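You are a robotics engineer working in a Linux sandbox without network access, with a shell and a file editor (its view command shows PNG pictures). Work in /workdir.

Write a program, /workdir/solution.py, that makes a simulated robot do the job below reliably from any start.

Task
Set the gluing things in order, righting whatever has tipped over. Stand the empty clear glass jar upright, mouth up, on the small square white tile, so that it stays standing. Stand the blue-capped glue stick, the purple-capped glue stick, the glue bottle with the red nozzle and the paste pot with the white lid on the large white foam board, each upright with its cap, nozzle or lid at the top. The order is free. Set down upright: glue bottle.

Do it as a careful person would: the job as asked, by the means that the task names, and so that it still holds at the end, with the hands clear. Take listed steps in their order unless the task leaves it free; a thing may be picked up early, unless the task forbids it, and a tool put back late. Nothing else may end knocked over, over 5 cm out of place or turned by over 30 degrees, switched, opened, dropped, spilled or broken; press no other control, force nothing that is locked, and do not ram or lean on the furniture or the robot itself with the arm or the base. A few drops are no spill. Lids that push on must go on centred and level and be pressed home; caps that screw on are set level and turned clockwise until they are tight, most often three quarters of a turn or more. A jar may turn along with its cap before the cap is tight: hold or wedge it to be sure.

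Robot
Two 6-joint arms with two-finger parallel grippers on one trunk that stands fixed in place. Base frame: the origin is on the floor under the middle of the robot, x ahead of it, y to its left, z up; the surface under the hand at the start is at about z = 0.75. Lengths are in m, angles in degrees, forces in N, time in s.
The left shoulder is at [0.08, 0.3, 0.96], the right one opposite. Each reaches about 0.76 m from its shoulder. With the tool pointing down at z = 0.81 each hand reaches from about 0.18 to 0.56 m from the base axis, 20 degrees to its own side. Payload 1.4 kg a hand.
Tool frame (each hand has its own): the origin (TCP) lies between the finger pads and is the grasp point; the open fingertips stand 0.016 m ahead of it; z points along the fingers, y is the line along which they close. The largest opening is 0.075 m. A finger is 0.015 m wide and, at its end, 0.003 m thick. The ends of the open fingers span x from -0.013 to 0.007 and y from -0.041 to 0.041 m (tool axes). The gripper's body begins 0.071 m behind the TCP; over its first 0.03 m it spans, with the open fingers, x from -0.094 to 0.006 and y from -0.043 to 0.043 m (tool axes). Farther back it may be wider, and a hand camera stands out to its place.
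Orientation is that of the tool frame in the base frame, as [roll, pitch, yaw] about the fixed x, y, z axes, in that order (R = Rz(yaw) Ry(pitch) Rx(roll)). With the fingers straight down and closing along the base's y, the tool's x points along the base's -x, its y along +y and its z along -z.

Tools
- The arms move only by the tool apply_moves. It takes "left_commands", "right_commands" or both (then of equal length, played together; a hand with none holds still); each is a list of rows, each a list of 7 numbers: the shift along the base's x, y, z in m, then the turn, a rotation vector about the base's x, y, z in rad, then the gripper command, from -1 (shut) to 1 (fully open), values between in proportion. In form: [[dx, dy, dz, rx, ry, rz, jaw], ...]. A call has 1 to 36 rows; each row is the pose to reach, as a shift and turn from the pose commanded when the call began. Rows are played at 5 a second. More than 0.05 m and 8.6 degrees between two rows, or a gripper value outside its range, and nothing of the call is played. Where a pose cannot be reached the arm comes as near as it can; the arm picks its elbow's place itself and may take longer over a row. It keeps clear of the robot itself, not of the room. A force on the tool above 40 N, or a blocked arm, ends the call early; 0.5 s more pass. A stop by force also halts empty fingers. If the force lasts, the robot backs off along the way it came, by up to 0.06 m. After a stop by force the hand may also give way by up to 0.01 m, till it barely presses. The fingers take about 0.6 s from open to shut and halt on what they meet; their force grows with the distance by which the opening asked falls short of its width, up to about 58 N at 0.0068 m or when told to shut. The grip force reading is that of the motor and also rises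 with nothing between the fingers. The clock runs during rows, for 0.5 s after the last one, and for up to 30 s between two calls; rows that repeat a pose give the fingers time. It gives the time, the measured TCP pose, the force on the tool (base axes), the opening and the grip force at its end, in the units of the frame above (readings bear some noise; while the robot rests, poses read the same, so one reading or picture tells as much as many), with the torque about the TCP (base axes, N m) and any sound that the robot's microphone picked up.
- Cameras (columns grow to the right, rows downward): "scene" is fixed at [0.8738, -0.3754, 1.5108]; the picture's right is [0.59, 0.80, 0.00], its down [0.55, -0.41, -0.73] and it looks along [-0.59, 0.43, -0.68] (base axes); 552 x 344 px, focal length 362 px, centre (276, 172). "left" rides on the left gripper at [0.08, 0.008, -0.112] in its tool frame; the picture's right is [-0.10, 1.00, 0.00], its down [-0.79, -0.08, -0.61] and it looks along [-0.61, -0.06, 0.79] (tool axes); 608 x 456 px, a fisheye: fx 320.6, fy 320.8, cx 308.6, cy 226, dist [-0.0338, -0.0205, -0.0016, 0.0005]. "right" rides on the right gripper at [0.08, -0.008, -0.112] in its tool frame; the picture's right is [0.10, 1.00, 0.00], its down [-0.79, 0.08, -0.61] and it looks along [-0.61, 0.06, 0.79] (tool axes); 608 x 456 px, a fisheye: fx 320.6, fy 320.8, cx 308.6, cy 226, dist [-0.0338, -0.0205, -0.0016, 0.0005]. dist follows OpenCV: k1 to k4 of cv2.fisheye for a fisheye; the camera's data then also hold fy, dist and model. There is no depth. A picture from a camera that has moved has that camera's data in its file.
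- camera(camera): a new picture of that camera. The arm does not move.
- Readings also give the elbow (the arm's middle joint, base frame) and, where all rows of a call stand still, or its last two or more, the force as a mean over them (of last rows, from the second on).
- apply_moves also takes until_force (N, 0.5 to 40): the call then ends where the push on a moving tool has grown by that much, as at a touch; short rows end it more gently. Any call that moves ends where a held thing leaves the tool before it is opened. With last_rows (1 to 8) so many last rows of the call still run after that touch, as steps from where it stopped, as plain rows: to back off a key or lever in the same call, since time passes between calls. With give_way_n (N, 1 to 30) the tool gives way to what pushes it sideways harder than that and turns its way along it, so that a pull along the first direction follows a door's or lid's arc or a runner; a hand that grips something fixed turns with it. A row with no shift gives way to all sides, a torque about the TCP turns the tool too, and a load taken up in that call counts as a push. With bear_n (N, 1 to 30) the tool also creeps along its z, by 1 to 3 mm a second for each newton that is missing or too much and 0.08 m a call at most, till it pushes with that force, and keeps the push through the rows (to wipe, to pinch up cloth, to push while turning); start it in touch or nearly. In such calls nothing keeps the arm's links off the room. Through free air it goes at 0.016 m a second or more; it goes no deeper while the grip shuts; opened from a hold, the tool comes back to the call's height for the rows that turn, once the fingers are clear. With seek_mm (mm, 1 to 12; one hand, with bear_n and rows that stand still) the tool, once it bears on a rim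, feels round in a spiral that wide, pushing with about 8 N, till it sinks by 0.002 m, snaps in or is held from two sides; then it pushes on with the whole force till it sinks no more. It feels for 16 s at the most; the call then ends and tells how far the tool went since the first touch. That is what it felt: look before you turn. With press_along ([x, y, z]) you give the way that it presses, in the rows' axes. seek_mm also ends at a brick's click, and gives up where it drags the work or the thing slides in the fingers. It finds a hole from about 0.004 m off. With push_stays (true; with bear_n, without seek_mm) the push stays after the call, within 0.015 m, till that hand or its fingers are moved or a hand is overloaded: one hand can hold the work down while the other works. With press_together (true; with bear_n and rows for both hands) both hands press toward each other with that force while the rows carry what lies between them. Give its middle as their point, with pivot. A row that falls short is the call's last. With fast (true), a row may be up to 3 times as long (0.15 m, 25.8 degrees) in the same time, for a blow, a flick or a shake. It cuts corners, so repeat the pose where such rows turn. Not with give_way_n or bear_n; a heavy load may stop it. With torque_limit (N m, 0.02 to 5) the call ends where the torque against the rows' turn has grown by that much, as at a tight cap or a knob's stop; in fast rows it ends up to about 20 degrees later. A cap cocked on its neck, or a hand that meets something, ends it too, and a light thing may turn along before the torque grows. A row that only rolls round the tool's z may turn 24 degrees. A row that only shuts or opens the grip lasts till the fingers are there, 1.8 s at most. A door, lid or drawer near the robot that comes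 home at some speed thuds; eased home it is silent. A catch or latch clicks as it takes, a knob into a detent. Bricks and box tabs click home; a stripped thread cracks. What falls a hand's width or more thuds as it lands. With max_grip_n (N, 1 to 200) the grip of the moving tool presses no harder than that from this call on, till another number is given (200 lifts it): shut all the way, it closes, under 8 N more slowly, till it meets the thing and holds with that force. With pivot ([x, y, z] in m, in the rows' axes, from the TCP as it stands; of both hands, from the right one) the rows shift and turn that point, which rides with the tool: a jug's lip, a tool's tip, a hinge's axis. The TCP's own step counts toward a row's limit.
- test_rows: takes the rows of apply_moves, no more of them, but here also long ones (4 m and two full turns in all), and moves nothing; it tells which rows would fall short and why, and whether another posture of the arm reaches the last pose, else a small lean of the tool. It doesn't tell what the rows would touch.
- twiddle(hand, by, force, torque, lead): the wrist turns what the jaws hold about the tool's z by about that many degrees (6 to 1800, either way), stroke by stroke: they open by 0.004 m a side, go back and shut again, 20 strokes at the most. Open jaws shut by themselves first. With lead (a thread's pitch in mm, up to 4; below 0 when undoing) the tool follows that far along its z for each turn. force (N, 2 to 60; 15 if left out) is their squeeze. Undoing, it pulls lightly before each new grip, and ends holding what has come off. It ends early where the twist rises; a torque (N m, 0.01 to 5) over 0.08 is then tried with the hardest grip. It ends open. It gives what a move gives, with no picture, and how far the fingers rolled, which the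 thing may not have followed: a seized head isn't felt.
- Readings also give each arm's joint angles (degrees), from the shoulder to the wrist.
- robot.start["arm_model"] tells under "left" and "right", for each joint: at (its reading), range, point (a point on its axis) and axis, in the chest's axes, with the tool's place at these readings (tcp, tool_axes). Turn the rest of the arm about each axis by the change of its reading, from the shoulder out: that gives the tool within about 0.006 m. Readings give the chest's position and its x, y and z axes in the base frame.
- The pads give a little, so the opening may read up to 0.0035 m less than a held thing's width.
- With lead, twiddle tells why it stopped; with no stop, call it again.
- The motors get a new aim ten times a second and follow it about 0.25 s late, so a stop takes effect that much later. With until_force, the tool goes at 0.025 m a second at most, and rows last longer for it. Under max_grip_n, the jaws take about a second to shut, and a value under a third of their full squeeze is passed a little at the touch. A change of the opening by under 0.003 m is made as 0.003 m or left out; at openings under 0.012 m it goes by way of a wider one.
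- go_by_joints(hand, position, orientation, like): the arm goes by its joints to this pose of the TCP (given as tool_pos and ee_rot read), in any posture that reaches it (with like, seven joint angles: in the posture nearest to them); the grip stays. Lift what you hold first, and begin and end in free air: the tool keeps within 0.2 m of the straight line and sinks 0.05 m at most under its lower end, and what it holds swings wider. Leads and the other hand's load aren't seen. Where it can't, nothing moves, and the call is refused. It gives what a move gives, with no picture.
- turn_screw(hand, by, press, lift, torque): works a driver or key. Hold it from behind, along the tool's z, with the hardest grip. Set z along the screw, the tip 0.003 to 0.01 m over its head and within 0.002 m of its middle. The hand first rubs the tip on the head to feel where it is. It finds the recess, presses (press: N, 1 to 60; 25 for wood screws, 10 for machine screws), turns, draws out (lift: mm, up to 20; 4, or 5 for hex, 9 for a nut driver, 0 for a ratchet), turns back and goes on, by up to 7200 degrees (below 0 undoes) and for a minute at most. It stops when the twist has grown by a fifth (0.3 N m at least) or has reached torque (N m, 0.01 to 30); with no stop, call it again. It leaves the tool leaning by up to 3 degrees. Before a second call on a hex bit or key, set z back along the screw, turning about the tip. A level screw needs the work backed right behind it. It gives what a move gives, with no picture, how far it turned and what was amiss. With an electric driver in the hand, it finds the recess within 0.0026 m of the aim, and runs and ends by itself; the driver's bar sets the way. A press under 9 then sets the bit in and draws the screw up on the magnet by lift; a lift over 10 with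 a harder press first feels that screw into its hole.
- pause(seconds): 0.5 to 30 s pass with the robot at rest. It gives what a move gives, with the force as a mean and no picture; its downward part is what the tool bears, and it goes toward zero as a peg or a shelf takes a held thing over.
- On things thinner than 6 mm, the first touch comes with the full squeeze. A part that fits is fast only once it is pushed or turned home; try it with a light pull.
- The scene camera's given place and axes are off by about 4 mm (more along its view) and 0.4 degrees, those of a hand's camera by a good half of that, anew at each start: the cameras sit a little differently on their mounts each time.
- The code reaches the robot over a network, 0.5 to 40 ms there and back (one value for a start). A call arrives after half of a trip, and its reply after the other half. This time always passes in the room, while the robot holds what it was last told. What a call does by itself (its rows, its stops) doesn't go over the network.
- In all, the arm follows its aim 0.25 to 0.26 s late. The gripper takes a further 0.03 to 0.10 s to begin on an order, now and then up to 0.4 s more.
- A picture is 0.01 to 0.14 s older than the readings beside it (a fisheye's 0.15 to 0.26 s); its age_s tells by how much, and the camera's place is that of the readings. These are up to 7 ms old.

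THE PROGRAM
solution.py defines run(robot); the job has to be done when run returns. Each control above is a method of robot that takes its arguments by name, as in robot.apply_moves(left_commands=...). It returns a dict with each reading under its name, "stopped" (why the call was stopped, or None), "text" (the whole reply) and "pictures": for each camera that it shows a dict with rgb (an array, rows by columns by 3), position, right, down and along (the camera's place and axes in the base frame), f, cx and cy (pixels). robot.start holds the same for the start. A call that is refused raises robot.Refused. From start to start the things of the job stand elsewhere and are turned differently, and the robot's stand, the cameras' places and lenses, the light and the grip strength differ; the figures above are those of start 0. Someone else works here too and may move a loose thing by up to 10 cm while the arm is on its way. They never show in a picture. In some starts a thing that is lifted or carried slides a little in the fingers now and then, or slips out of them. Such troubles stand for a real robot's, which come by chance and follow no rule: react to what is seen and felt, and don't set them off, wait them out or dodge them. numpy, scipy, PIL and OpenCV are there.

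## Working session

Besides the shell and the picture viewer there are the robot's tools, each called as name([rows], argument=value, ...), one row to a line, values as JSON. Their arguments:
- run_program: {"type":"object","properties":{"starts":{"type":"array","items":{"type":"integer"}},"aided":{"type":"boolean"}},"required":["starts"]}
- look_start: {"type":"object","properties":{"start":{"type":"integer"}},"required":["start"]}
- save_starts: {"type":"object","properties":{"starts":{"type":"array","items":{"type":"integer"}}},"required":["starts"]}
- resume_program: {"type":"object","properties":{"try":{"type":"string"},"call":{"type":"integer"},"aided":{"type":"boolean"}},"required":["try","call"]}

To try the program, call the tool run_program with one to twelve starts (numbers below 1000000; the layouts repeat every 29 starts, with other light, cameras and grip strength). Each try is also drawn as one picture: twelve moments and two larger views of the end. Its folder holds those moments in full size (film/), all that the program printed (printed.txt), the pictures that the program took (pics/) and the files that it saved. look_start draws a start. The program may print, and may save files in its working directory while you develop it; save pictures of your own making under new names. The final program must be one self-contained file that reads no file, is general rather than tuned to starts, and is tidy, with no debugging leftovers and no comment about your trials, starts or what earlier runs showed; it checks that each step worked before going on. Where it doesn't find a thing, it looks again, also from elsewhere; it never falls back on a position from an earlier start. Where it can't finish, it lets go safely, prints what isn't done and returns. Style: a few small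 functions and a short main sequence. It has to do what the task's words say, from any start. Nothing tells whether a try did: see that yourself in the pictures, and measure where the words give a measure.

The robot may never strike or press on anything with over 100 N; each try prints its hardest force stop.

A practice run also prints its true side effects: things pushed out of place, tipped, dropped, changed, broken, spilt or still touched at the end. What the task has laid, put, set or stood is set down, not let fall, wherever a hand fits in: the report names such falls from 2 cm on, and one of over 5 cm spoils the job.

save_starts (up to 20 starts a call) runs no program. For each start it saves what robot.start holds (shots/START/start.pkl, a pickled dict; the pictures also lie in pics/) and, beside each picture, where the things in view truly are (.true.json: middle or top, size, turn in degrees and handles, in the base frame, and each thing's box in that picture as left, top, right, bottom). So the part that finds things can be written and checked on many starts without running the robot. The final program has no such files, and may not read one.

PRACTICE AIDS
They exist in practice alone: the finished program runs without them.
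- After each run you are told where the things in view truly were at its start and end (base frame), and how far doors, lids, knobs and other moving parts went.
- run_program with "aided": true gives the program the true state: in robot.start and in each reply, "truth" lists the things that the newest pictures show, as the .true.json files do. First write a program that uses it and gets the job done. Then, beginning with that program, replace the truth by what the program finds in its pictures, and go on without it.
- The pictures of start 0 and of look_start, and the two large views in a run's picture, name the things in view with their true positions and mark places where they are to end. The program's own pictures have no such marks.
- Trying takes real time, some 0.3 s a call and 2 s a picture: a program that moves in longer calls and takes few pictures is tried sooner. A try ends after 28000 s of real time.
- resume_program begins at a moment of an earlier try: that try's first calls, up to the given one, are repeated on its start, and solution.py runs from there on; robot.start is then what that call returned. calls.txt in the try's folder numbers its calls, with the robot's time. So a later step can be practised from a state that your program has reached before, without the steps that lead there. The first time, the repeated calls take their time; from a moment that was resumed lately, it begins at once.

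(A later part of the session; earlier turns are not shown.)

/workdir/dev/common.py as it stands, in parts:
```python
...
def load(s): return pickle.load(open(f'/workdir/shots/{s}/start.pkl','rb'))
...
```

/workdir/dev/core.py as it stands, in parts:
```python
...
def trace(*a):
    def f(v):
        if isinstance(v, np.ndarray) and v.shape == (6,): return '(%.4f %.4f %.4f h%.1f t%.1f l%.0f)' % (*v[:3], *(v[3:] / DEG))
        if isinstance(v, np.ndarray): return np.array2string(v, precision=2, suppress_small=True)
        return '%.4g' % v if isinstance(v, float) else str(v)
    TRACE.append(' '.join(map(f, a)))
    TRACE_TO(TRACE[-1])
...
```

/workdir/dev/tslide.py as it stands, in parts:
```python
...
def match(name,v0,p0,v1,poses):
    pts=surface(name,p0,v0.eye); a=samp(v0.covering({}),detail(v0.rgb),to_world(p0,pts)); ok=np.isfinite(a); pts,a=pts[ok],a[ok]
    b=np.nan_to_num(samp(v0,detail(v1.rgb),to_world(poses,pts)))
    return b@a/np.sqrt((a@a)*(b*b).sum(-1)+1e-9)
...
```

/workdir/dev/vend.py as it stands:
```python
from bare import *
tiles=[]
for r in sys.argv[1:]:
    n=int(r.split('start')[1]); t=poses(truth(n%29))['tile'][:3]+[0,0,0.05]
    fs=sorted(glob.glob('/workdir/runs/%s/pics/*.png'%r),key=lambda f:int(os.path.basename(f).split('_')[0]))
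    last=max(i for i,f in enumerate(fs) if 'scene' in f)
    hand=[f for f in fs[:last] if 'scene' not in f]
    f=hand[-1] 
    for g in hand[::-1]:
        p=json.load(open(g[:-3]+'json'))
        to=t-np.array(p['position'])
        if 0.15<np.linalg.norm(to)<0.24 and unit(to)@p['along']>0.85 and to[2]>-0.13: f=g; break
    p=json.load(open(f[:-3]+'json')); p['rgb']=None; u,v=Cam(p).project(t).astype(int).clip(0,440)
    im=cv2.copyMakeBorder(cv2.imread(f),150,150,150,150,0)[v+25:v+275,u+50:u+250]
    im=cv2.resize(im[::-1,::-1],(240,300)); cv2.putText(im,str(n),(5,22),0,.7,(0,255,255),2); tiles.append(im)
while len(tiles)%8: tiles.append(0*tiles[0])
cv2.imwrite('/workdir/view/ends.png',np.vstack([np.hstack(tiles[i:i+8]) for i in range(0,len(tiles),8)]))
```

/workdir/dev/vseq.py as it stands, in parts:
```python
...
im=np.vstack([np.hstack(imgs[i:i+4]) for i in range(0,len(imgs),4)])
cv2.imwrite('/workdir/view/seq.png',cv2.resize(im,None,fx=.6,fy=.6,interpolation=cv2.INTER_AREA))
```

run_program(starts=[88,89,90,91,92,93,94,95])

```text
start 88: the program ran to its end; ended at 759 s after 385 calls; force stops 0; side effects: none; picture: runs/037_start88/film.png
truly, at the start (base frame, m): rinsing jar middle [0.591, 0.31, 0.782], turned -89.0 degrees; drip tile middle [0.415, 0.205, 0.753], turned 69.0 degrees; white glue bottle middle [0.558, 0.082, 0.837], turned 168.0 degrees; foam base board top [0.43, -0.111, 0.755], turned -90.0 degrees; glue stick middle [0.58, -0.151, 0.791], turned -90.0 degrees; glue stick middle [0.6, -0.061, 0.791], turned -90.0 degrees; paste pot middle [0.44, 0.089, 0.775], turned -90.0 degrees; foam base board middle [0.43, -0.111, 0.752], turned -90.0 degrees; glue stick cap middle [0.58, -0.151, 0.822], turned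 -90.0 degrees; blue glue stick knob middle [0.58, -0.151, 0.756], turned to -0.0 degrees (shut 0.0, open 720.0); paper swim ring middle [0.63, -0.335, 0.75], its own corners [[0.619, -0.324, 0.75], [0.619, -0.346, 0.75], [0.641, -0.346, 0.75], [0.641, -0.324, 0.75]], 100% lying open; paper swim ring middle [0.635, -0.265, 0.75], its own corners [[0.624, -0.254, 0.75], [0.624, -0.276, 0.75], [0.646, -0.276, 0.75], [0.646, -0.254, 0.75]], 100% lying open; paint pot lid middle [0.48, 0.309, 0.797], turned -90.0 degrees; paint pot middle [0.48, 0.309, 0.775], turned -90.0 degrees; glue stick cap middle [0.6, -0.061, 0.822], turned -90.0 degrees; wooden parasol stand middle [0.7, -0.295, 0.763], turned -90.0 degrees
truly, at the end (base frame, m): rinsing jar middle [0.414, 0.21, 0.8], turned -150.0 degrees; drip tile middle [0.415, 0.205, 0.753], turned 69.0 degrees; white glue bottle middle [0.43, -0.041, 0.842], turned 149.0 degrees; glue stick middle [0.467, -0.186, 0.796], turned -91.0 degrees; glue stick middle [0.473, -0.104, 0.796], turned -45.0 degrees; paste pot middle [0.398, -0.12, 0.78], turned -93.0 degrees; paint pot lid middle [0.48, 0.309, 0.797], turned -90.0 degrees; paint pot middle [0.48, 0.309, 0.775], turned -90.0 degrees
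truly, parts that move: blue glue stick knob turns from 0 (shut) to 720 (open) degrees: -0 at the start, -0 to -0 on the way, 0 at the end; purple glue stick knob turns from 0 (shut) to 720 (open) degrees: -0 at the start, -0 to -0 on the way, -0 at the end; black binder clip jaw turns from 0 (shut) to 38 (open) degrees: -0 at the start, -0 to -0 on the way, -0 at the end; black binder clip upper wire turns from 0 (shut) to 160 (open) degrees: -0 at the start, -0 to -0 on the way, -0 at the end; black binder clip lower wire turns from 0 (shut) to 160 (open) degrees: -0 at the start, -0 to -0 on the way, -0 at the end
Looking again, since stopped in row 8 (right hand): the held thing left the tool; the commanded pose is now the measured one.
All things stand in their places.

start 89: the program ran to its end; ended at 718 s after 366 calls; force stops 0; side effects: white glue bottle was let fall 4 cm into its place; picture: runs/037_start89/film.png
truly, at the start (base frame, m): rinsing jar middle [0.591, 0.252, 0.782], turned -89.0 degrees; drip tile middle [0.457, 0.122, 0.753], turned 120.0 degrees; white glue bottle middle [0.562, 0.066, 0.837], turned -178.0 degrees; foam base board top [0.43, -0.169, 0.755], turned -90.0 degrees; glue stick middle [0.58, -0.209, 0.791], turned -90.0 degrees; glue stick middle [0.6, -0.119, 0.791], turned -90.0 degrees; paste pot middle [0.44, 0.031, 0.775], turned -90.0 degrees; paint pot lid middle [0.48, 0.251, 0.797], turned -90.0 degrees; paint pot middle [0.48, 0.251, 0.775], turned -90.0 degrees; foam base board middle [0.43, -0.169, 0.752], turned -90.0 degrees; glue stick cap middle [0.58, -0.209, 0.822], turned -90.0 degrees; blue glue stick knob middle [0.58, -0.209, 0.756], turned to -0.0 degrees (shut 0.0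, open 720.0); paper swim ring middle [0.635, -0.315, 0.75], its own corners [[0.624, -0.304, 0.75], [0.624, -0.326, 0.75], [0.646, -0.326, 0.75], [0.646, -0.304, 0.75]], 100% lying open; glue stick cap middle [0.6, -0.119, 0.822], turned -90.0 degrees; paper swim ring middle [0.63, -0.385, 0.75], its own corners [[0.619, -0.374, 0.75], [0.619, -0.396, 0.75], [0.641, -0.396, 0.75], [0.641, -0.374, 0.75]], 100% lying open; paste pot lid middle [0.44, 0.031, 0.797], turned -90.0 degrees
truly, at the end (base frame, m): rinsing jar middle [0.458, 0.124, 0.8], turned -39.0 degrees; drip tile middle [0.457, 0.122, 0.753], turned 120.0 degrees; white glue bottle middle [0.432, -0.093, 0.842], turned 155.0 degrees; foam base board top [0.431, -0.169, 0.755], turned -90.0 degrees; glue stick middle [0.469, -0.244, 0.796], turned -149.0 degrees; glue stick middle [0.466, -0.176, 0.796], turned -150.0 degrees; paste pot middle [0.399, -0.18, 0.78], turned -104.0 degrees; glue stick cap middle [0.469, -0.244, 0.827], turned -149.0 degrees; paint pot lid middle [0.48, 0.251, 0.797], turned -90.0 degrees; paint pot middle [0.48, 0.251, 0.775], turned -90.0 degrees; blue glue stick knob middle [0.469, -0.244, 0.761], turned to -0.0 degrees (shut 0.0, open 720.0)
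truly, parts that move: blue glue stick knob turns from 0 (shut) to 720 (open) degrees: -0 at the start, -0 to -0 on the way, -0 at the end; purple glue stick knob turns from 0 (shut) to 720 (open) degrees: -0 at the start, -0 to -0 on the way, -0 at the end; black binder clip jaw turns from 0 (shut) to 38 (open) degrees: -0 at the start, -0 to -0 on the way, -0 at the end; black binder clip upper wire turns from 0 (shut) to 160 (open) degrees: -0 at the start, -0 to -0 on the way, -0 at the end; black binder clip lower wire turns from 0 (shut) to 160 (open) degrees: -0 at the start, -0 to -0 on the way, -0 at the end
Letting go early, since stopped in row 3 (right hand): the held thing left the tool; the commanded pose is now the measured one
Looking again, since the jar has moved.
All things stand in their places.

start 90: the program ran to its end; ended at 723 s after 354 calls; force stops 0; side effects: none; picture: runs/037_start90/film.png
truly, at the start (base frame, m): rinsing jar middle [0.541, 0.182, 0.782], turned -89.0 degrees; drip tile middle [0.448, 0.09, 0.753], turned 137.0 degrees; white glue bottle middle [0.473, -0.069, 0.837], turned -81.0 degrees; foam base board top [0.38, -0.239, 0.755], turned -90.0 degrees; glue stick middle [0.53, -0.279, 0.791], turned -90.0 degrees; glue stick middle [0.55, -0.189, 0.791], turned -90.0 degrees; paste pot middle [0.39, -0.039, 0.775], turned -90.0 degrees; glue stick cap middle [0.53, -0.279, 0.822], turned -90.0 degrees; foam base board middle [0.38, -0.239, 0.752], turned -90.0 degrees; paint pot lid middle [0.43, 0.181, 0.797], turned -90.0 degrees; paint pot middle [0.43, 0.181, 0.775], turned -90.0 degrees; blue glue stick knob middle [0.53, -0.279, 0.756], turned to -0.0 degrees (shut 0.0,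 open 720.0); glue stick cap middle [0.55, -0.189, 0.822], turned -90.0 degrees; purple glue stick knob middle [0.55, -0.189, 0.756], turned to -0.0 degrees (shut 0.0, open 720.0); paper swim ring middle [0.58, -0.335, 0.75], its own corners [[0.569, -0.324, 0.75], [0.569, -0.346, 0.75], [0.591, -0.346, 0.75], [0.591, -0.324, 0.75]], 100% lying open; paper swim ring middle [0.585, -0.265, 0.75], its own corners [[0.574, -0.254, 0.75], [0.574, -0.276, 0.75], [0.596, -0.276, 0.75], [0.596, -0.254, 0.75]], 100% lying open
truly, at the end (base frame, m): rinsing jar middle [0.45, 0.09, 0.8], turned -26.0 degrees; drip tile middle [0.448, 0.09, 0.753], turned 137.0 degrees; white glue bottle middle [0.38, -0.169, 0.842], turned -47.0 degrees; foam base board top [0.381, -0.239, 0.755], turned -90.0 degrees; glue stick middle [0.419, -0.318, 0.796], turned -90.0 degrees; glue stick middle [0.417, -0.247, 0.796], turned -76.0 degrees; paste pot middle [0.344, -0.245, 0.78], turned -90.0 degrees; glue stick cap middle [0.419, -0.318, 0.827], turned -90.0 degrees; blue glue stick knob middle [0.419, -0.318, 0.761], turned to 0.1 degrees (shut 0.0, open 720.0); paste pot lid middle [0.344, -0.245, 0.802], turned -90.0 degrees; glue stick cap middle [0.417, -0.247, 0.827], turned -76.0 degrees; purple glue stick knob middle [0.417, -0.247, 0.761], turned to 0.0 degrees (shut 0.0, open 720.0); foam base board middle [0.381, -0.239, 0.752], turned -90.0 degrees
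truly, parts that move: blue glue stick knob turns from 0 (shut) to 720 (open) degrees: -0 at the start, -0 to 0.1 on the way, 0.1 at the end; purple glue stick knob turns from 0 (shut) to 720 (open) degrees: -0 at the start, -0 to -0 on the way, 0 at the end; black binder clip jaw turns from 0 (shut) to 38 (open) degrees: -0 at the start, -0 to -0 on the way, -0 at the end; black binder clip upper wire turns from 0 (shut) to 160 (open) degrees: -0 at the start, -0 to -0 on the way, -0 at the end; black binder clip lower wire turns from 0 (shut) to 160 (open) degrees: -0 at the start, -0 to -0 on the way, -0 at the end
Looking again, since the jar is not seen in its place.
All things stand in their places.

start 91: the program ran to its end; ended at 658 s after 348 calls; force stops 0; side effects: none; picture: runs/037_start91/film.png
truly, at the start (base frame, m): rinsing jar middle [0.591, 0.248, 0.782], turned -89.0 degrees; drip tile middle [0.367, 0.232, 0.753], turned 143.0 degrees; white glue bottle middle [0.555, -0.013, 0.837], turned -108.0 degrees; foam base board top [0.43, -0.173, 0.755], turned -90.0 degrees; glue stick middle [0.58, -0.213, 0.791], turned -90.0 degrees; glue stick middle [0.6, -0.123, 0.791], turned -90.0 degrees; paste pot middle [0.44, 0.027, 0.775], turned -90.0 degrees; paint pot lid middle [0.48, 0.247, 0.797], turned -90.0 degrees; paint pot middle [0.48, 0.247, 0.775], turned -90.0 degrees; foam base board middle [0.43, -0.173, 0.752], turned -90.0 degrees; glue stick cap middle [0.58, -0.213, 0.822], turned -90.0 degrees; blue glue stick knob middle [0.58, -0.213, 0.756], turned to -0.0 degrees (shut 0.0, open 720.0); paper swim ring middle [0.635, -0.315, 0.75], its own corners [[0.624, -0.304, 0.75], [0.624, -0.326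, 0.75], [0.646, -0.326, 0.75], [0.646, -0.304, 0.75]], 100% lying open; glue stick cap middle [0.6, -0.123, 0.822], turned -90.0 degrees; paper swim ring middle [0.63, -0.385, 0.75], its own corners [[0.619, -0.374, 0.75], [0.619, -0.396, 0.75], [0.641, -0.396, 0.75], [0.641, -0.374, 0.75]], 100% lying open; paste pot lid middle [0.44, 0.027, 0.797], turned -90.0 degrees
truly, at the end (base frame, m): rinsing jar middle [0.367, 0.234, 0.8], turned -165.0 degrees; drip tile middle [0.367, 0.232, 0.753], turned 143.0 degrees; white glue bottle middle [0.433, -0.112, 0.842], turned -164.0 degrees; foam base board top [0.431, -0.173, 0.755], turned -90.0 degrees; glue stick middle [0.47, -0.246, 0.796], turned -89.0 degrees; glue stick middle [0.467, -0.179, 0.796], turned -179.0 degrees; paste pot middle [0.402, -0.184, 0.78], turned -105.0 degrees; glue stick cap middle [0.47, -0.246, 0.827], turned -89.0 degrees; paint pot lid middle [0.48, 0.247, 0.797], turned -90.0 degrees; blue glue stick knob middle [0.47, -0.246, 0.761], turned to -0.0 degrees (shut 0.0, open 720.0); paste pot lid middle [0.402, -0.184, 0.802], turned -105.0 degrees
truly, parts that move: blue glue stick knob turns from 0 (shut) to 720 (open) degrees: -0 at the start, -0 to -0 on the way, -0 at the end; purple glue stick knob turns from 0 (shut) to 720 (open) degrees: -0 at the start, -0 to -0 on the way, -0 at the end; black binder clip jaw turns from 0 (shut) to 38 (open) degrees: -0 at the start, -0 to -0 on the way, -0 at the end; black binder clip upper wire turns from 0 (shut) to 160 (open) degrees: -0 at the start, -0 to -0 on the way, -0 at the end; black binder clip lower wire turns from 0 (shut) to 160 (open) degrees: -0 at the start, -0 to -0 on the way, -0 at the end
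All things stand in their places.

start 92: the program ran to its end; ended at 687 s after 353 calls; force stops 0; side effects: none; picture: runs/037_start92/film.png
truly, at the start (base frame, m): rinsing jar middle [0.715, 0.092, 0.782], turned -134.0 degrees; drip tile middle [0.554, 0.125, 0.753], turned -93.0 degrees; white glue bottle middle [0.497, -0.083, 0.837], turned 17.0 degrees; foam base board top [0.304, -0.092, 0.755], turned -135.0 degrees; glue stick middle [0.382, -0.226, 0.791], turned -135.0 degrees; glue stick middle [0.46, -0.177, 0.791], turned -135.0 degrees; paste pot middle [0.453, 0.042, 0.775], turned -135.0 degrees; glue stick cap middle [0.382, -0.226, 0.822], turned -135.0 degrees; blue glue stick knob middle [0.382, -0.226, 0.756], turned to -0.0 degrees (shut 0.0, open 720.0); glue stick cap middle [0.46, -0.177, 0.822], turned -135.0 degrees; paper swim ring middle [0.524, -0.315, 0.75], its own corners [[0.524, -0.299, 0.75], [0.509, -0.315, 0.75], [0.524, -0.33, 0.75], [0.54, -0.315, 0.75]], 100% lying open; paper air bed middle [0.529, -0.314, 0.75], its own corners [[0.521, -0.299, 0.75], [0.512, -0.317, 0.75], [0.541, -0.33, 0.75], [0.549, -0.313, 0.75]], 100% lying open; paper swim ring middle [0.297, -0.389, 0.75], its own corners [[0.297, -0.373, 0.75], [0.282, -0.389, 0.75], [0.297, -0.404, 0.75], [0.312, -0.389, 0.75]], 100% lying open; purple glue stick knob middle [0.46, -0.177, 0.756], turned to -0.0 degrees (shut 0.0, open 720.0); wooden parasol stand middle [0.322, -0.456, 0.763], turned -135.0 degrees; paper parasol middle [0.556, -0.38, 0.774], turned -120.0 degrees
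truly, at the end (base frame, m): rinsing jar middle [0.554, 0.129, 0.8], turned -45.0 degrees; drip tile middle [0.554, 0.125, 0.753], turned -93.0 degrees; white glue bottle middle [0.356, -0.051, 0.842], turned 12.0 degrees; foam base board top [0.304, -0.092, 0.755], turned -135.0 degrees; glue stick middle [0.279, -0.172, 0.796], turned -89.0 degrees; glue stick middle [0.326, -0.119, 0.796], turned -16.0 degrees; paste pot middle [0.276, -0.081, 0.78], turned -135.0 degrees; hot glue rod middle [0.315, -0.671, 0.868], slid to 0.0 (shut 0.0, open 0.045); glue gun switch middle [0.291, -0.703, 0.889], slid to 0.0 (shut 0.0, open 0.008); hot glue gun middle [0.262, -0.742, 0.818], turned -127.0 degrees; glue gun trigger middle [0.268, -0.733, 0.831], slid to -0.0 (shut 0.0, open 0.01); wooden parasol stand middle [0.322, -0.456, 0.763], turned -135.0 degrees; paper swim ring middle [0.244, -0.435, 0.75], its own corners [[0.244, -0.419, 0.75], [0.229, -0.435, 0.75], [0.244, -0.45, 0.75], [0.259, -0.435, 0.75]], 100% lying open; paper swim ring middle [0.297, -0.389, 0.75], its own corners [[0.297, -0.373, 0.75], [0.282, -0.389, 0.75], [0.297, -0.404, 0.75], [0.312, -0.389, 0.75]], 100% lying open; wiping cloth middle [0.477, -0.625, 0.751], its own corners [[0.479, -0.509, 0.751], [0.368, -0.619, 0.751], [0.474, -0.733, 0.751], [0.585, -0.623, 0.751]], 100% lying open; paste brush middle [0.343, -0.824, 0.754], turned -137.0 degrees
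truly, parts that move: blue glue stick knob turns from 0 (shut) to 720 (open) degrees: -0 at the start, -0 to -0 on the way, -0 at the end; purple glue stick knob turns from 0 (shut) to 720 (open) degrees: -0 at the start, -0 to -0 on the way, 0 at the end; hot glue rod slides from 0 (shut) to 45 (open) mm: 0 at the start, 0 to 0 on the way, 0 at the end; black binder clip jaw turns from 0 (shut) to 38 (open) degrees: -0 at the start, -0 to -0 on the way, -0 at the end; black binder clip upper wire turns from 0 (shut) to 160 (open) degrees: -0 at the start, -0 to -0 on the way, -0 at the end; glue gun switch slides from 0 (shut) to 8 (open) mm: 0 at the start, 0 to 0 on the way, 0 at the end; black binder clip lower wire turns from 0 (shut) to 160 (open) degrees: -0 at the start, -0 to -0 on the way, -0 at the end; glue gun trigger slides from 0 (shut) to 10 (open) mm: -0 at the start, -0 to -0 on the way, -0 at the end
All things stand in their places.

start 93: the program ran to its end; ended at 663 s after 330 calls; force stops 0; side effects: none; picture: runs/037_start93/film.png
truly, at the start (base frame, m): rinsing jar middle [0.541, 0.225, 0.782], turned -89.0 degrees; drip tile middle [0.336, 0.221, 0.753], turned 89.0 degrees; white glue bottle middle [0.466, 0.008, 0.837], turned -53.0 degrees; foam base board top [0.38, -0.196, 0.755], turned -90.0 degrees; glue stick middle [0.53, -0.236, 0.791], turned -90.0 degrees; glue stick middle [0.55, -0.146, 0.791], turned -90.0 degrees; paste pot middle [0.39, 0.004, 0.775], turned -90.0 degrees; paint pot lid middle [0.43, 0.224, 0.797], turned -90.0 degrees; paint pot middle [0.43, 0.224, 0.775], turned -90.0 degrees; glue stick cap middle [0.53, -0.236, 0.822], turned -90.0 degrees; foam base board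 middle [0.38, -0.196, 0.752], turned -90.0 degrees; blue glue stick knob middle [0.53, -0.236, 0.756], turned to -0.0 degrees (shut 0.0, open 720.0); glue stick cap middle [0.55, -0.146, 0.822], turned -90.0 degrees; paper swim ring middle [0.58, -0.285, 0.75], its own corners [[0.569, -0.274, 0.75], [0.569, -0.296, 0.75], [0.591, -0.296, 0.75], [0.591, -0.274, 0.75]], 100% lying open; paper swim ring middle [0.585, -0.215, 0.75], its own corners [[0.574, -0.204, 0.75], [0.574, -0.226, 0.75], [0.596, -0.226, 0.75], [0.596, -0.204, 0.75]], 100% lying open; purple glue stick knob middle [0.55, -0.146, 0.756], turned to -0.0 degrees (shut 0.0, open 720.0)
truly, at the end (base frame, m): rinsing jar middle [0.337, 0.224, 0.8], turned -11.0 degrees; drip tile middle [0.336, 0.221, 0.753], turned 89.0 degrees; white glue bottle middle [0.381, -0.123, 0.842], turned -31.0 degrees; foam base board top [0.381, -0.196, 0.755], turned -90.0 degrees; glue stick middle [0.416, -0.272, 0.796], turned -60.0 degrees; glue stick middle [0.414, -0.202, 0.796], turned -60.0 degrees; paste pot middle [0.349, -0.206, 0.78], turned -149.0 degrees; glue stick cap middle [0.416, -0.272, 0.827], turned -60.0 degrees; blue glue stick knob middle [0.416, -0.272, 0.761], turned to 0.0 degrees (shut 0.0, open 720.0); paste pot lid middle [0.349, -0.206, 0.802], turned -149.0 degrees; glue stick cap middle [0.414, -0.202, 0.827], turned -60.0 degrees; paint pot lid middle [0.43, 0.224, 0.797], turned -90.0 degrees; paint pot middle [0.43, 0.224, 0.775], turned -90.0 degrees
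truly, parts that move: blue glue stick knob turns from 0 (shut) to 720 (open) degrees: -0 at the start, -0 to -0 on the way, 0 at the end; purple glue stick knob turns from 0 (shut) to 720 (open) degrees: -0 at the start, -0 to -0 on the way, 0 at the end; black binder clip jaw turns from 0 (shut) to 38 (open) degrees: -0 at the start, -0 to -0 on the way, -0 at the end; black binder clip upper wire turns from 0 (shut) to 160 (open) degrees: -0 at the start, -0 to -0 on the way, -0 at the end; black binder clip lower wire turns from 0 (shut) to 160 (open) degrees: -0 at the start, -0 to -0 on the way, -0 at the end
All things stand in their places.

start 94: the program ran to its end; ended at 1001 s after 458 calls; force stops 0; side effects: none; picture: runs/037_start94/film.png
truly, at the start (base frame, m): rinsing jar middle [0.491, 0.288, 0.782], turned -89.0 degrees; drip tile middle [0.274, 0.25, 0.753], turned -19.0 degrees; white glue bottle middle [0.423, 0.06, 0.837], turned -130.0 degrees; foam base board top [0.33, -0.133, 0.755], turned -90.0 degrees; glue stick middle [0.48, -0.173, 0.791], turned -90.0 degrees; glue stick middle [0.5, -0.083, 0.791], turned -90.0 degrees; paste pot middle [0.34, 0.067, 0.775], turned -90.0 degrees; paint pot lid middle [0.38, 0.287, 0.797], turned -90.0 degrees; paint pot middle [0.38, 0.287, 0.775], turned -90.0 degrees; glue stick cap middle [0.48, -0.173, 0.822], turned -90.0 degrees; paper swim ring middle [0.53, -0.335, 0.75], its own corners [[0.519, -0.324, 0.75], [0.519, -0.346, 0.75], [0.541, -0.346, 0.75], [0.541, -0.324, 0.75]], 100% lying open; paper swim ring middle [0.535, -0.265, 0.75], its own corners [[0.524, -0.254, 0.75], [0.524, -0.276, 0.75], [0.546, -0.276, 0.75], [0.546, -0.254, 0.75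]], 100% lying open; blue glue stick knob middle [0.48, -0.173, 0.756], turned to -0.0 degrees (shut 0.0, open 720.0); foam base board middle [0.33, -0.133, 0.752], turned -90.0 degrees; wooden parasol stand middle [0.6, -0.295, 0.763], turned -90.0 degrees; glue stick cap middle [0.5, -0.083, 0.822], turned -90.0 degrees
truly, at the end (base frame, m): rinsing jar middle [0.274, 0.244, 0.8], turned 0.0 degrees; drip tile middle [0.274, 0.25, 0.753], turned -19.0 degrees; white glue bottle middle [0.33, -0.068, 0.842], turned -167.0 degrees; foam base board top [0.331, -0.133, 0.755], turned -90.0 degrees; glue stick middle [0.364, -0.208, 0.796], turned -180.0 degrees; glue stick middle [0.365, -0.138, 0.796], turned -76.0 degrees; paste pot middle [0.293, -0.134, 0.78], turned -105.0 degrees; paint pot lid middle [0.38, 0.287, 0.797], turned -90.0 degrees; paint pot middle [0.38, 0.287, 0.775], turned -90.0 degrees; glue stick cap middle [0.364, -0.208, 0.827], turned -180.0 degrees; craft paper sheet middle [0.612, 0.535, 0.75], its own corners [[0.511, 0.614, 0.75], [0.503, 0.467, 0.75], [0.713, 0.456, 0.75], [0.721, 0.603, 0.75]], 100% lying open; paper swim ring middle [0.53, -0.335, 0.75], its own corners [[0.519, -0.324, 0.75], [0.519, -0.346, 0.75], [0.541, -0.346, 0.75], [0.541, -0.324, 0.75]], 100% lying open; blue glue stick knob middle [0.364, -0.208, 0.761], turned to -0.0 degrees (shut 0.0, open 720.0)
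truly, parts that move: blue glue stick knob turns from 0 (shut) to 720 (open) degrees: -0 at the start, -0 to -0 on the way, -0 at the end; purple glue stick knob turns from 0 (shut) to 720 (open) degrees: -0 at the start, -0 to -0 on the way, -0 at the end; black binder clip jaw turns from 0 (shut) to 38 (open) degrees: -0 at the start, -0 to -0 on the way, -0 at the end; black binder clip upper wire turns from 0 (shut) to 160 (open) degrees: -0 at the start, -0 to -0 on the way, -0 at the end; black binder clip lower wire turns from 0 (shut) to 160 (open) degrees: -0 at the start, -0 to -0 on the way, -0 at the end
Looking again, since the jar is not seen in its place.
Looking again, since the jar seems to lie the other way round.
All things stand in their places.

start 95: the program ran to its end; ended at 658 s after 339 calls; force stops 0; side effects: none; picture: runs/037_start95/film.png
truly, at the start (base frame, m): rinsing jar middle [0.591, 0.246, 0.782], turned -89.0 degrees; drip tile middle [0.37, 0.158, 0.753], turned -159.0 degrees; white glue bottle middle [0.551, 0.074, 0.837], turned 108.0 degrees; foam base board top [0.43, -0.175, 0.755], turned -90.0 degrees; glue stick middle [0.58, -0.215, 0.791], turned -90.0 degrees; glue stick middle [0.6, -0.125, 0.791], turned -90.0 degrees; paste pot middle [0.44, 0.025, 0.775], turned -90.0 degrees; paint pot lid middle [0.48, 0.245, 0.797], turned -90.0 degrees; paint pot middle [0.48, 0.245, 0.775], turned -90.0 degrees; foam base board middle [0.43, -0.175, 0.752], turned -90.0 degrees; glue stick cap middle [0.58, -0.215, 0.822], turned -90.0 degrees; blue glue stick knob middle [0.58, -0.215, 0.756], turned to -0.0 degrees (shut 0.0, open 720.0); glue stick cap middle [0.6, -0.125, 0.822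], turned -90.0 degrees; paper swim ring middle [0.635, -0.315, 0.75], its own corners [[0.624, -0.304, 0.75], [0.624, -0.326, 0.75], [0.646, -0.326, 0.75], [0.646, -0.304, 0.75]], 100% lying open; paper swim ring middle [0.63, -0.385, 0.75], its own corners [[0.619, -0.374, 0.75], [0.619, -0.396, 0.75], [0.641, -0.396, 0.75], [0.641, -0.374, 0.75]], 100% lying open; purple glue stick knob middle [0.6, -0.125, 0.756], turned to -0.0 degrees (shut 0.0, open 720.0)
truly, at the end (base frame, m): rinsing jar middle [0.371, 0.157, 0.8], turned -165.0 degrees; drip tile middle [0.37, 0.158, 0.753], turned -159.0 degrees; white glue bottle middle [0.433, -0.109, 0.842], turned 32.0 degrees; foam base board top [0.43, -0.175, 0.755], turned -90.0 degrees; glue stick middle [0.468, -0.247, 0.796], turned -149.0 degrees; glue stick middle [0.467, -0.181, 0.796], turned -150.0 degrees; paste pot middle [0.403, -0.185, 0.78], turned -105.0 degrees; glue stick cap middle [0.468, -0.247, 0.827], turned -149.0 degrees; paint pot lid middle [0.48, 0.245, 0.797], turned -90.0 degrees; blue glue stick knob middle [0.468, -0.247, 0.761], turned to -0.0 degrees (shut 0.0, open 720.0); paste pot lid middle [0.403, -0.185, 0.802], turned -105.0 degrees
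truly, parts that move: blue glue stick knob turns from 0 (shut) to 720 (open) degrees: -0 at the start, -0 to -0 on the way, -0 at the end; purple glue stick knob turns from 0 (shut) to 720 (open) degrees: -0 at the start, -0 to -0 on the way, -0 at the end; black binder clip jaw turns from 0 (shut) to 38 (open) degrees: -0 at the start, -0 to -0 on the way, -0 at the end; black binder clip upper wire turns from 0 (shut) to 160 (open) degrees: -0 at the start, -0 to -0 on the way, -0 at the end
All things stand in their places.
```

```bash
cd /workdir/dev; python vend.py $(ls ../runs | grep 037_); for s in 90 94; do ls ../runs/037_start$s/pics | grep png | sort -n | tr '\n' ' ' | sed 's/.png//g; s/_left/L/g; s/_right/R/g; s/_scene/S/g'; echo; done
```

```text
000L 000R 000S 008S 014L 017L 021L 025L 031L 038R 043R 051R 057R 062R 068R 070R 073R 078R 082R 087R 091R 105R 108R 110R 114R 120R 124R 128R 132R 144R 152L 154L 157L 160L 166L 170L 175L 191L 197R 199R 204R 208R 213R 220R 226R 240R 245L 247L 253L 259L 262L 266L 269L 272L 285L 292R 294R 297R 300R 303R 308R 313R 317R 321R 333R 337S 340L 344L 349L 354R 357R 361S 364L 368L 374L 379R 383R 389R 393R 396R 
000L 000R 000S 008S 014L 017L 023L 027L 033L 040R 046R 052R 057R 062R 068R 070R 075R 079R 083R 088R 092R 098R 109R 114R 116R 122R 127R 132R 138R 143R 154R 158R 160R 163R 169R 173R 178R 182R 196R 202L 204L 209L 212L 215L 219L 225L 242L 245L 247L 251L 254L 260L 264L 269L 272L 282L 289R 291R 297S 300L 304L 310L 316R 319R 325R 327R 330R 338R 344S 347L 351L 357L 363R 366R 373L 375L 378L 384L 389L 394L 398L 410L 416R 418R 421R 429R 432R 436R 441R 445R 449R 454R 465R 469S 473L 476L 479L 483L 489L 494R 498R 505R 
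```

View /workdir/view/ends.png

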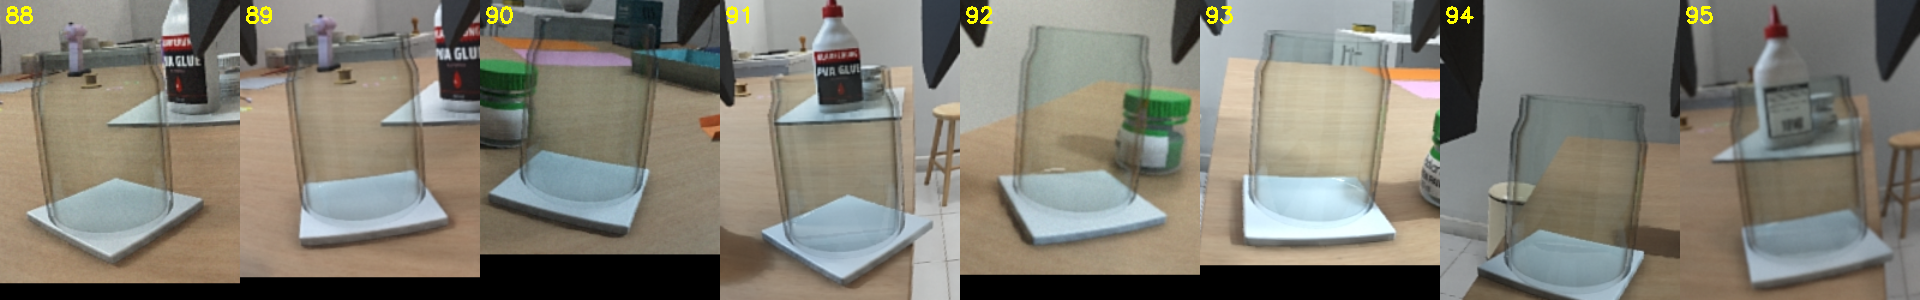

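```bash
cd /workdir/dev; cat > vsel.py <<'E'
"""vsel.py RUN n n n ... -> view/seq.png"""
import cv2,glob,os,sys,numpy as np
fs=[glob.glob('/workdir/runs/%s/pics/%03d_*.png'%(sys.argv[1],int(n)))[0] for n in sys.argv[2:]]
imgs=[cv2.resize(cv2.imread(f),(608,456)) for f in fs]
for f,i in zip(fs,imgs): cv2.putText(i,os.path.basename(f),(10,30),0,1,(0,255,255),2)
while len(imgs)%4: imgs.append(0*imgs[0])
im=np.vstack([np.hstack(imgs[i:i+4]) for i in range(0,len(imgs),4)])
cv2.imwrite('/workdir/view/seq.png',cv2.resize(im,None,fx=.7,fy=.7,interpolation=cv2.INTER_AREA))
E
python vsel.py 037_start94 272 282 289 291 304 325 330 338 373 378 394 410 416 421 429 436
```

```text
(no output)
```

View /workdir/view/seq.png

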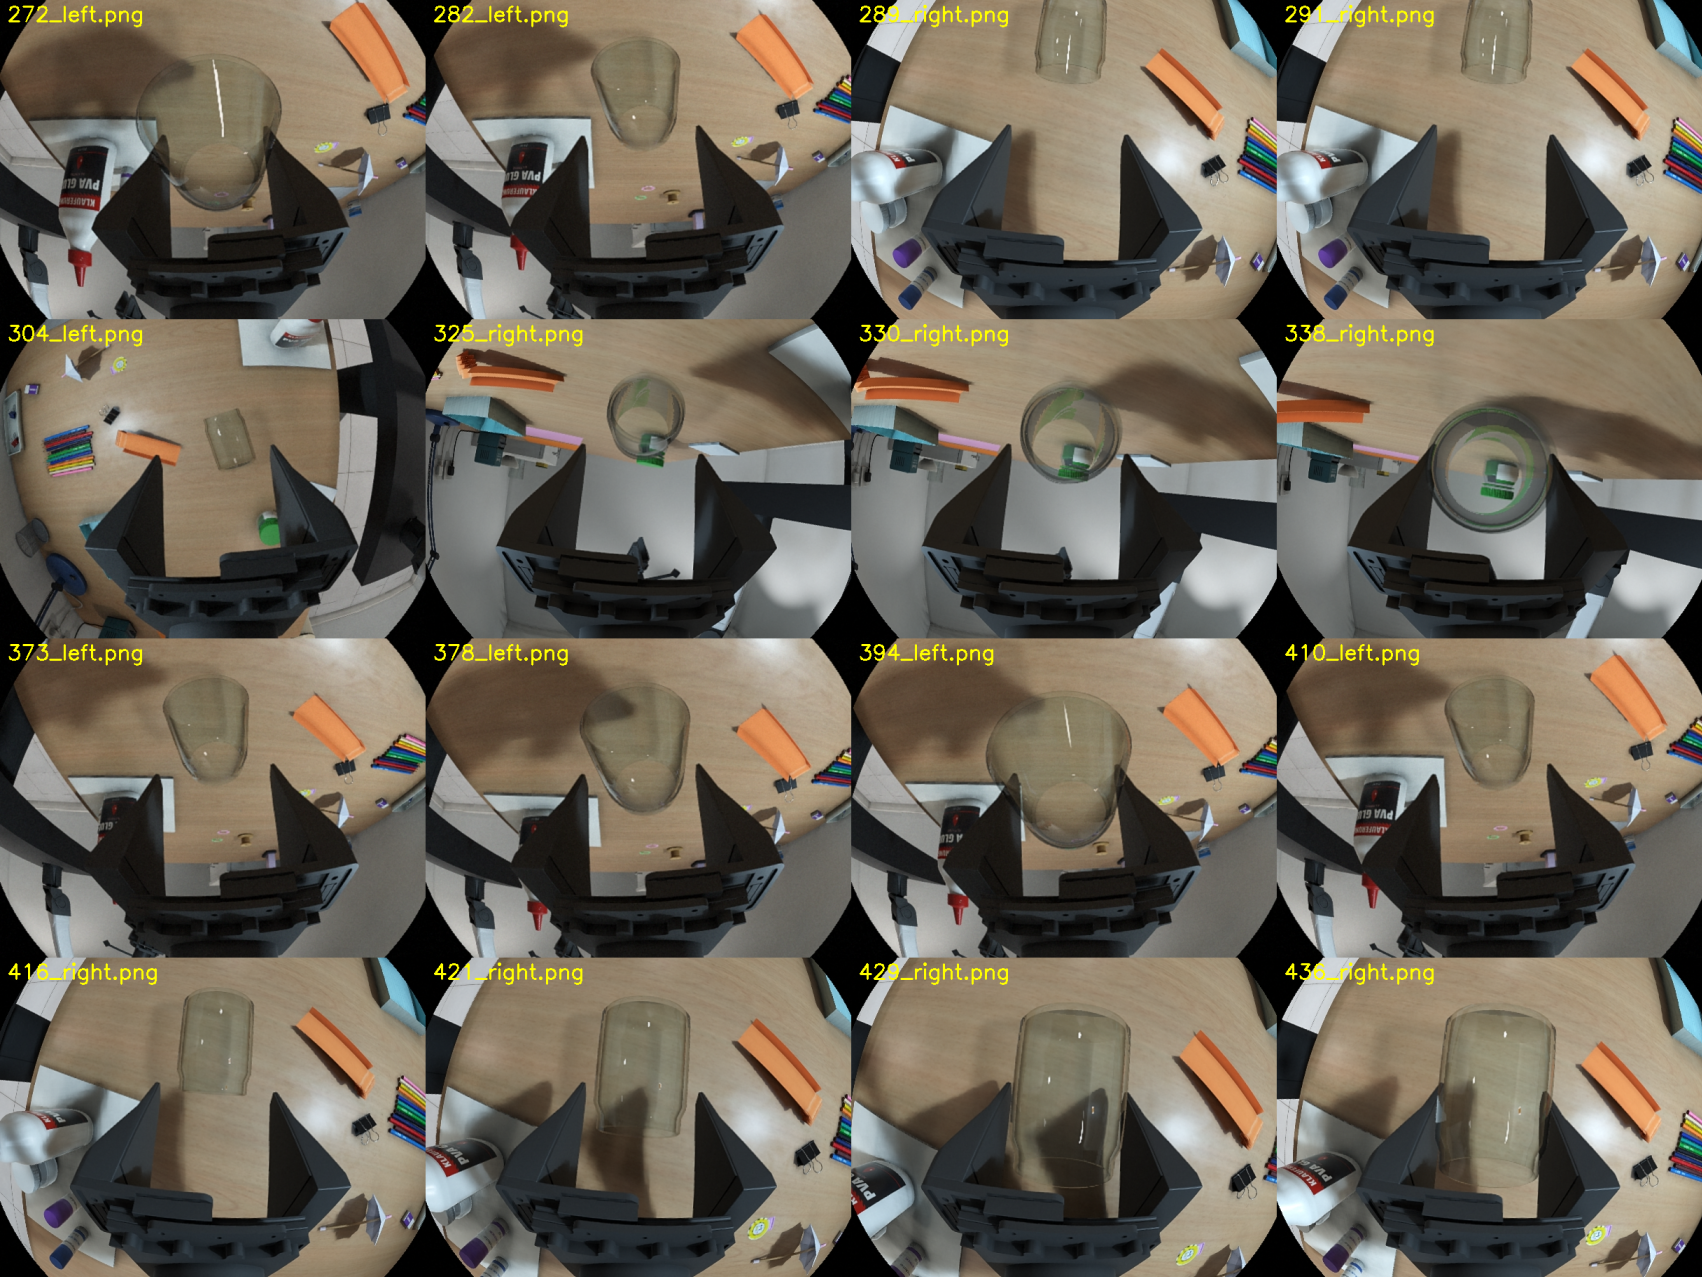

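```bash
cd /workdir/dev; cat > /tmp/hang.py <<'E'
import glob,re,pickle,numpy as np,os,sys
key={'jar':'rinsing jar','bottle':'white glue bottle','paste pot':'paste pot','blue stick':'glue stick','purple stick':'glue stick'}
out={}
for f in sorted(glob.glob('/workdir/runs/0[123]*/trace.txt')):
    run=f.split('/')[3]
    if run<'018' or run[:3] in('034','035','036'): continue
    L=open(f).read().split('\n'); log=pickle.load(open(os.path.dirname(f)+'/log.pkl','rb'))
    for k,l in enumerate(L):
        m=re.match(r'(\d+) held (.*?) \((.*?)\)',l)
        if not m: continue
        P=[float(x.lstrip('htl')) for x in m[3].split()]
        last=bool(re.match(r'\d+ sight (board|tile)',L[k+1]))
        T=[t for t in log[int(m[1])][2].get('truth') or [] if t['name']==key[m[2]] and 'foot_top_z' in t]
        if not T: continue
        t=max(T,key=lambda t:t['foot_top_z'][0])
        out.setdefault((m[2],last),[]).append((round((t['foot_top_z'][0]-0.75)*1e3),run,m[1]))
for k in sorted(out):
    v=np.array([x[0] for x in out[k]]); print(k,len(v),np.percentile(v,[0,2,10,50,90,98,100]).round(),sorted(out[k])[-2:])
E
python /tmp/hang.py
```

```text
Traceback (most recent call last):
  File "/tmp/hang.py", line 7, in <module>
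    L=open(f).read().split('\n'); log=pickle.load(open(os.path.dirname(f)+'/log.pkl','rb'))
                                                  ~~~~^^^^^^^^^^^^^^^^^^^^^^^^^^^^^^^^^^^^
FileNotFoundError: [Errno 2] No such file or directory: '/workdir/runs/023_start50/log.pkl'
```

```bash
cd /workdir/dev; sed -i "s#if run<'018' or#if run<'018' or not os.path.exists(os.path.dirname(f)+'/log.pkl') or#" /tmp/hang.py; python /tmp/hang.py
```

```text
('blue stick', False) 71 [34. 35. 37. 54. 55. 74. 88.] [(86, '019_start2', '157'), (88, '019_start2', '160')]
('blue stick', True) 43 [54. 55. 57. 60. 62. 66. 80.] [(63, '031_start80', '117'), (80, '019_start2', '163')]
('bottle', False) 54 [29. 32. 35. 37. 40. 41. 42.] [(41, '031_start80', '236'), (42, '021_start42', '198')]
('bottle', True) 40 [41. 41. 42. 45. 47. 48. 49.] [(48, '021_start49', '187'), (49, '023_start51', '194')]
('jar', False) 290 [ 1. 24. 32. 40. 44. 46. 72.] [(63, '024_start58', '311'), (72, '024_start58', '317')]
('jar', True) 43 [25. 25. 38. 44. 46. 51. 64.] [(48, '024_start52', '322'), (64, '024_start58', '321')]
('paste pot', False) 65 [  5.  25.  31.  38.  42.  80. 119.] [(81, '019_start19', '480'), (119, '019_start19', '485')]
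('paste pot', True) 41 [38. 39. 41. 44. 47. 48. 48.] [(48, '021_start49', '152'), (48, '023_start56', '173')]
('purple stick', False) 84 [34. 35. 40. 52. 55. 57. 60.] [(58, '024_start52', '111'), (60, '024_start52', '115')]
('purple stick', True) 40 [56. 57. 57. 59. 61. 63. 63.] [(63, '019_start2', '208'), (63, '024_start52', '119')]
```

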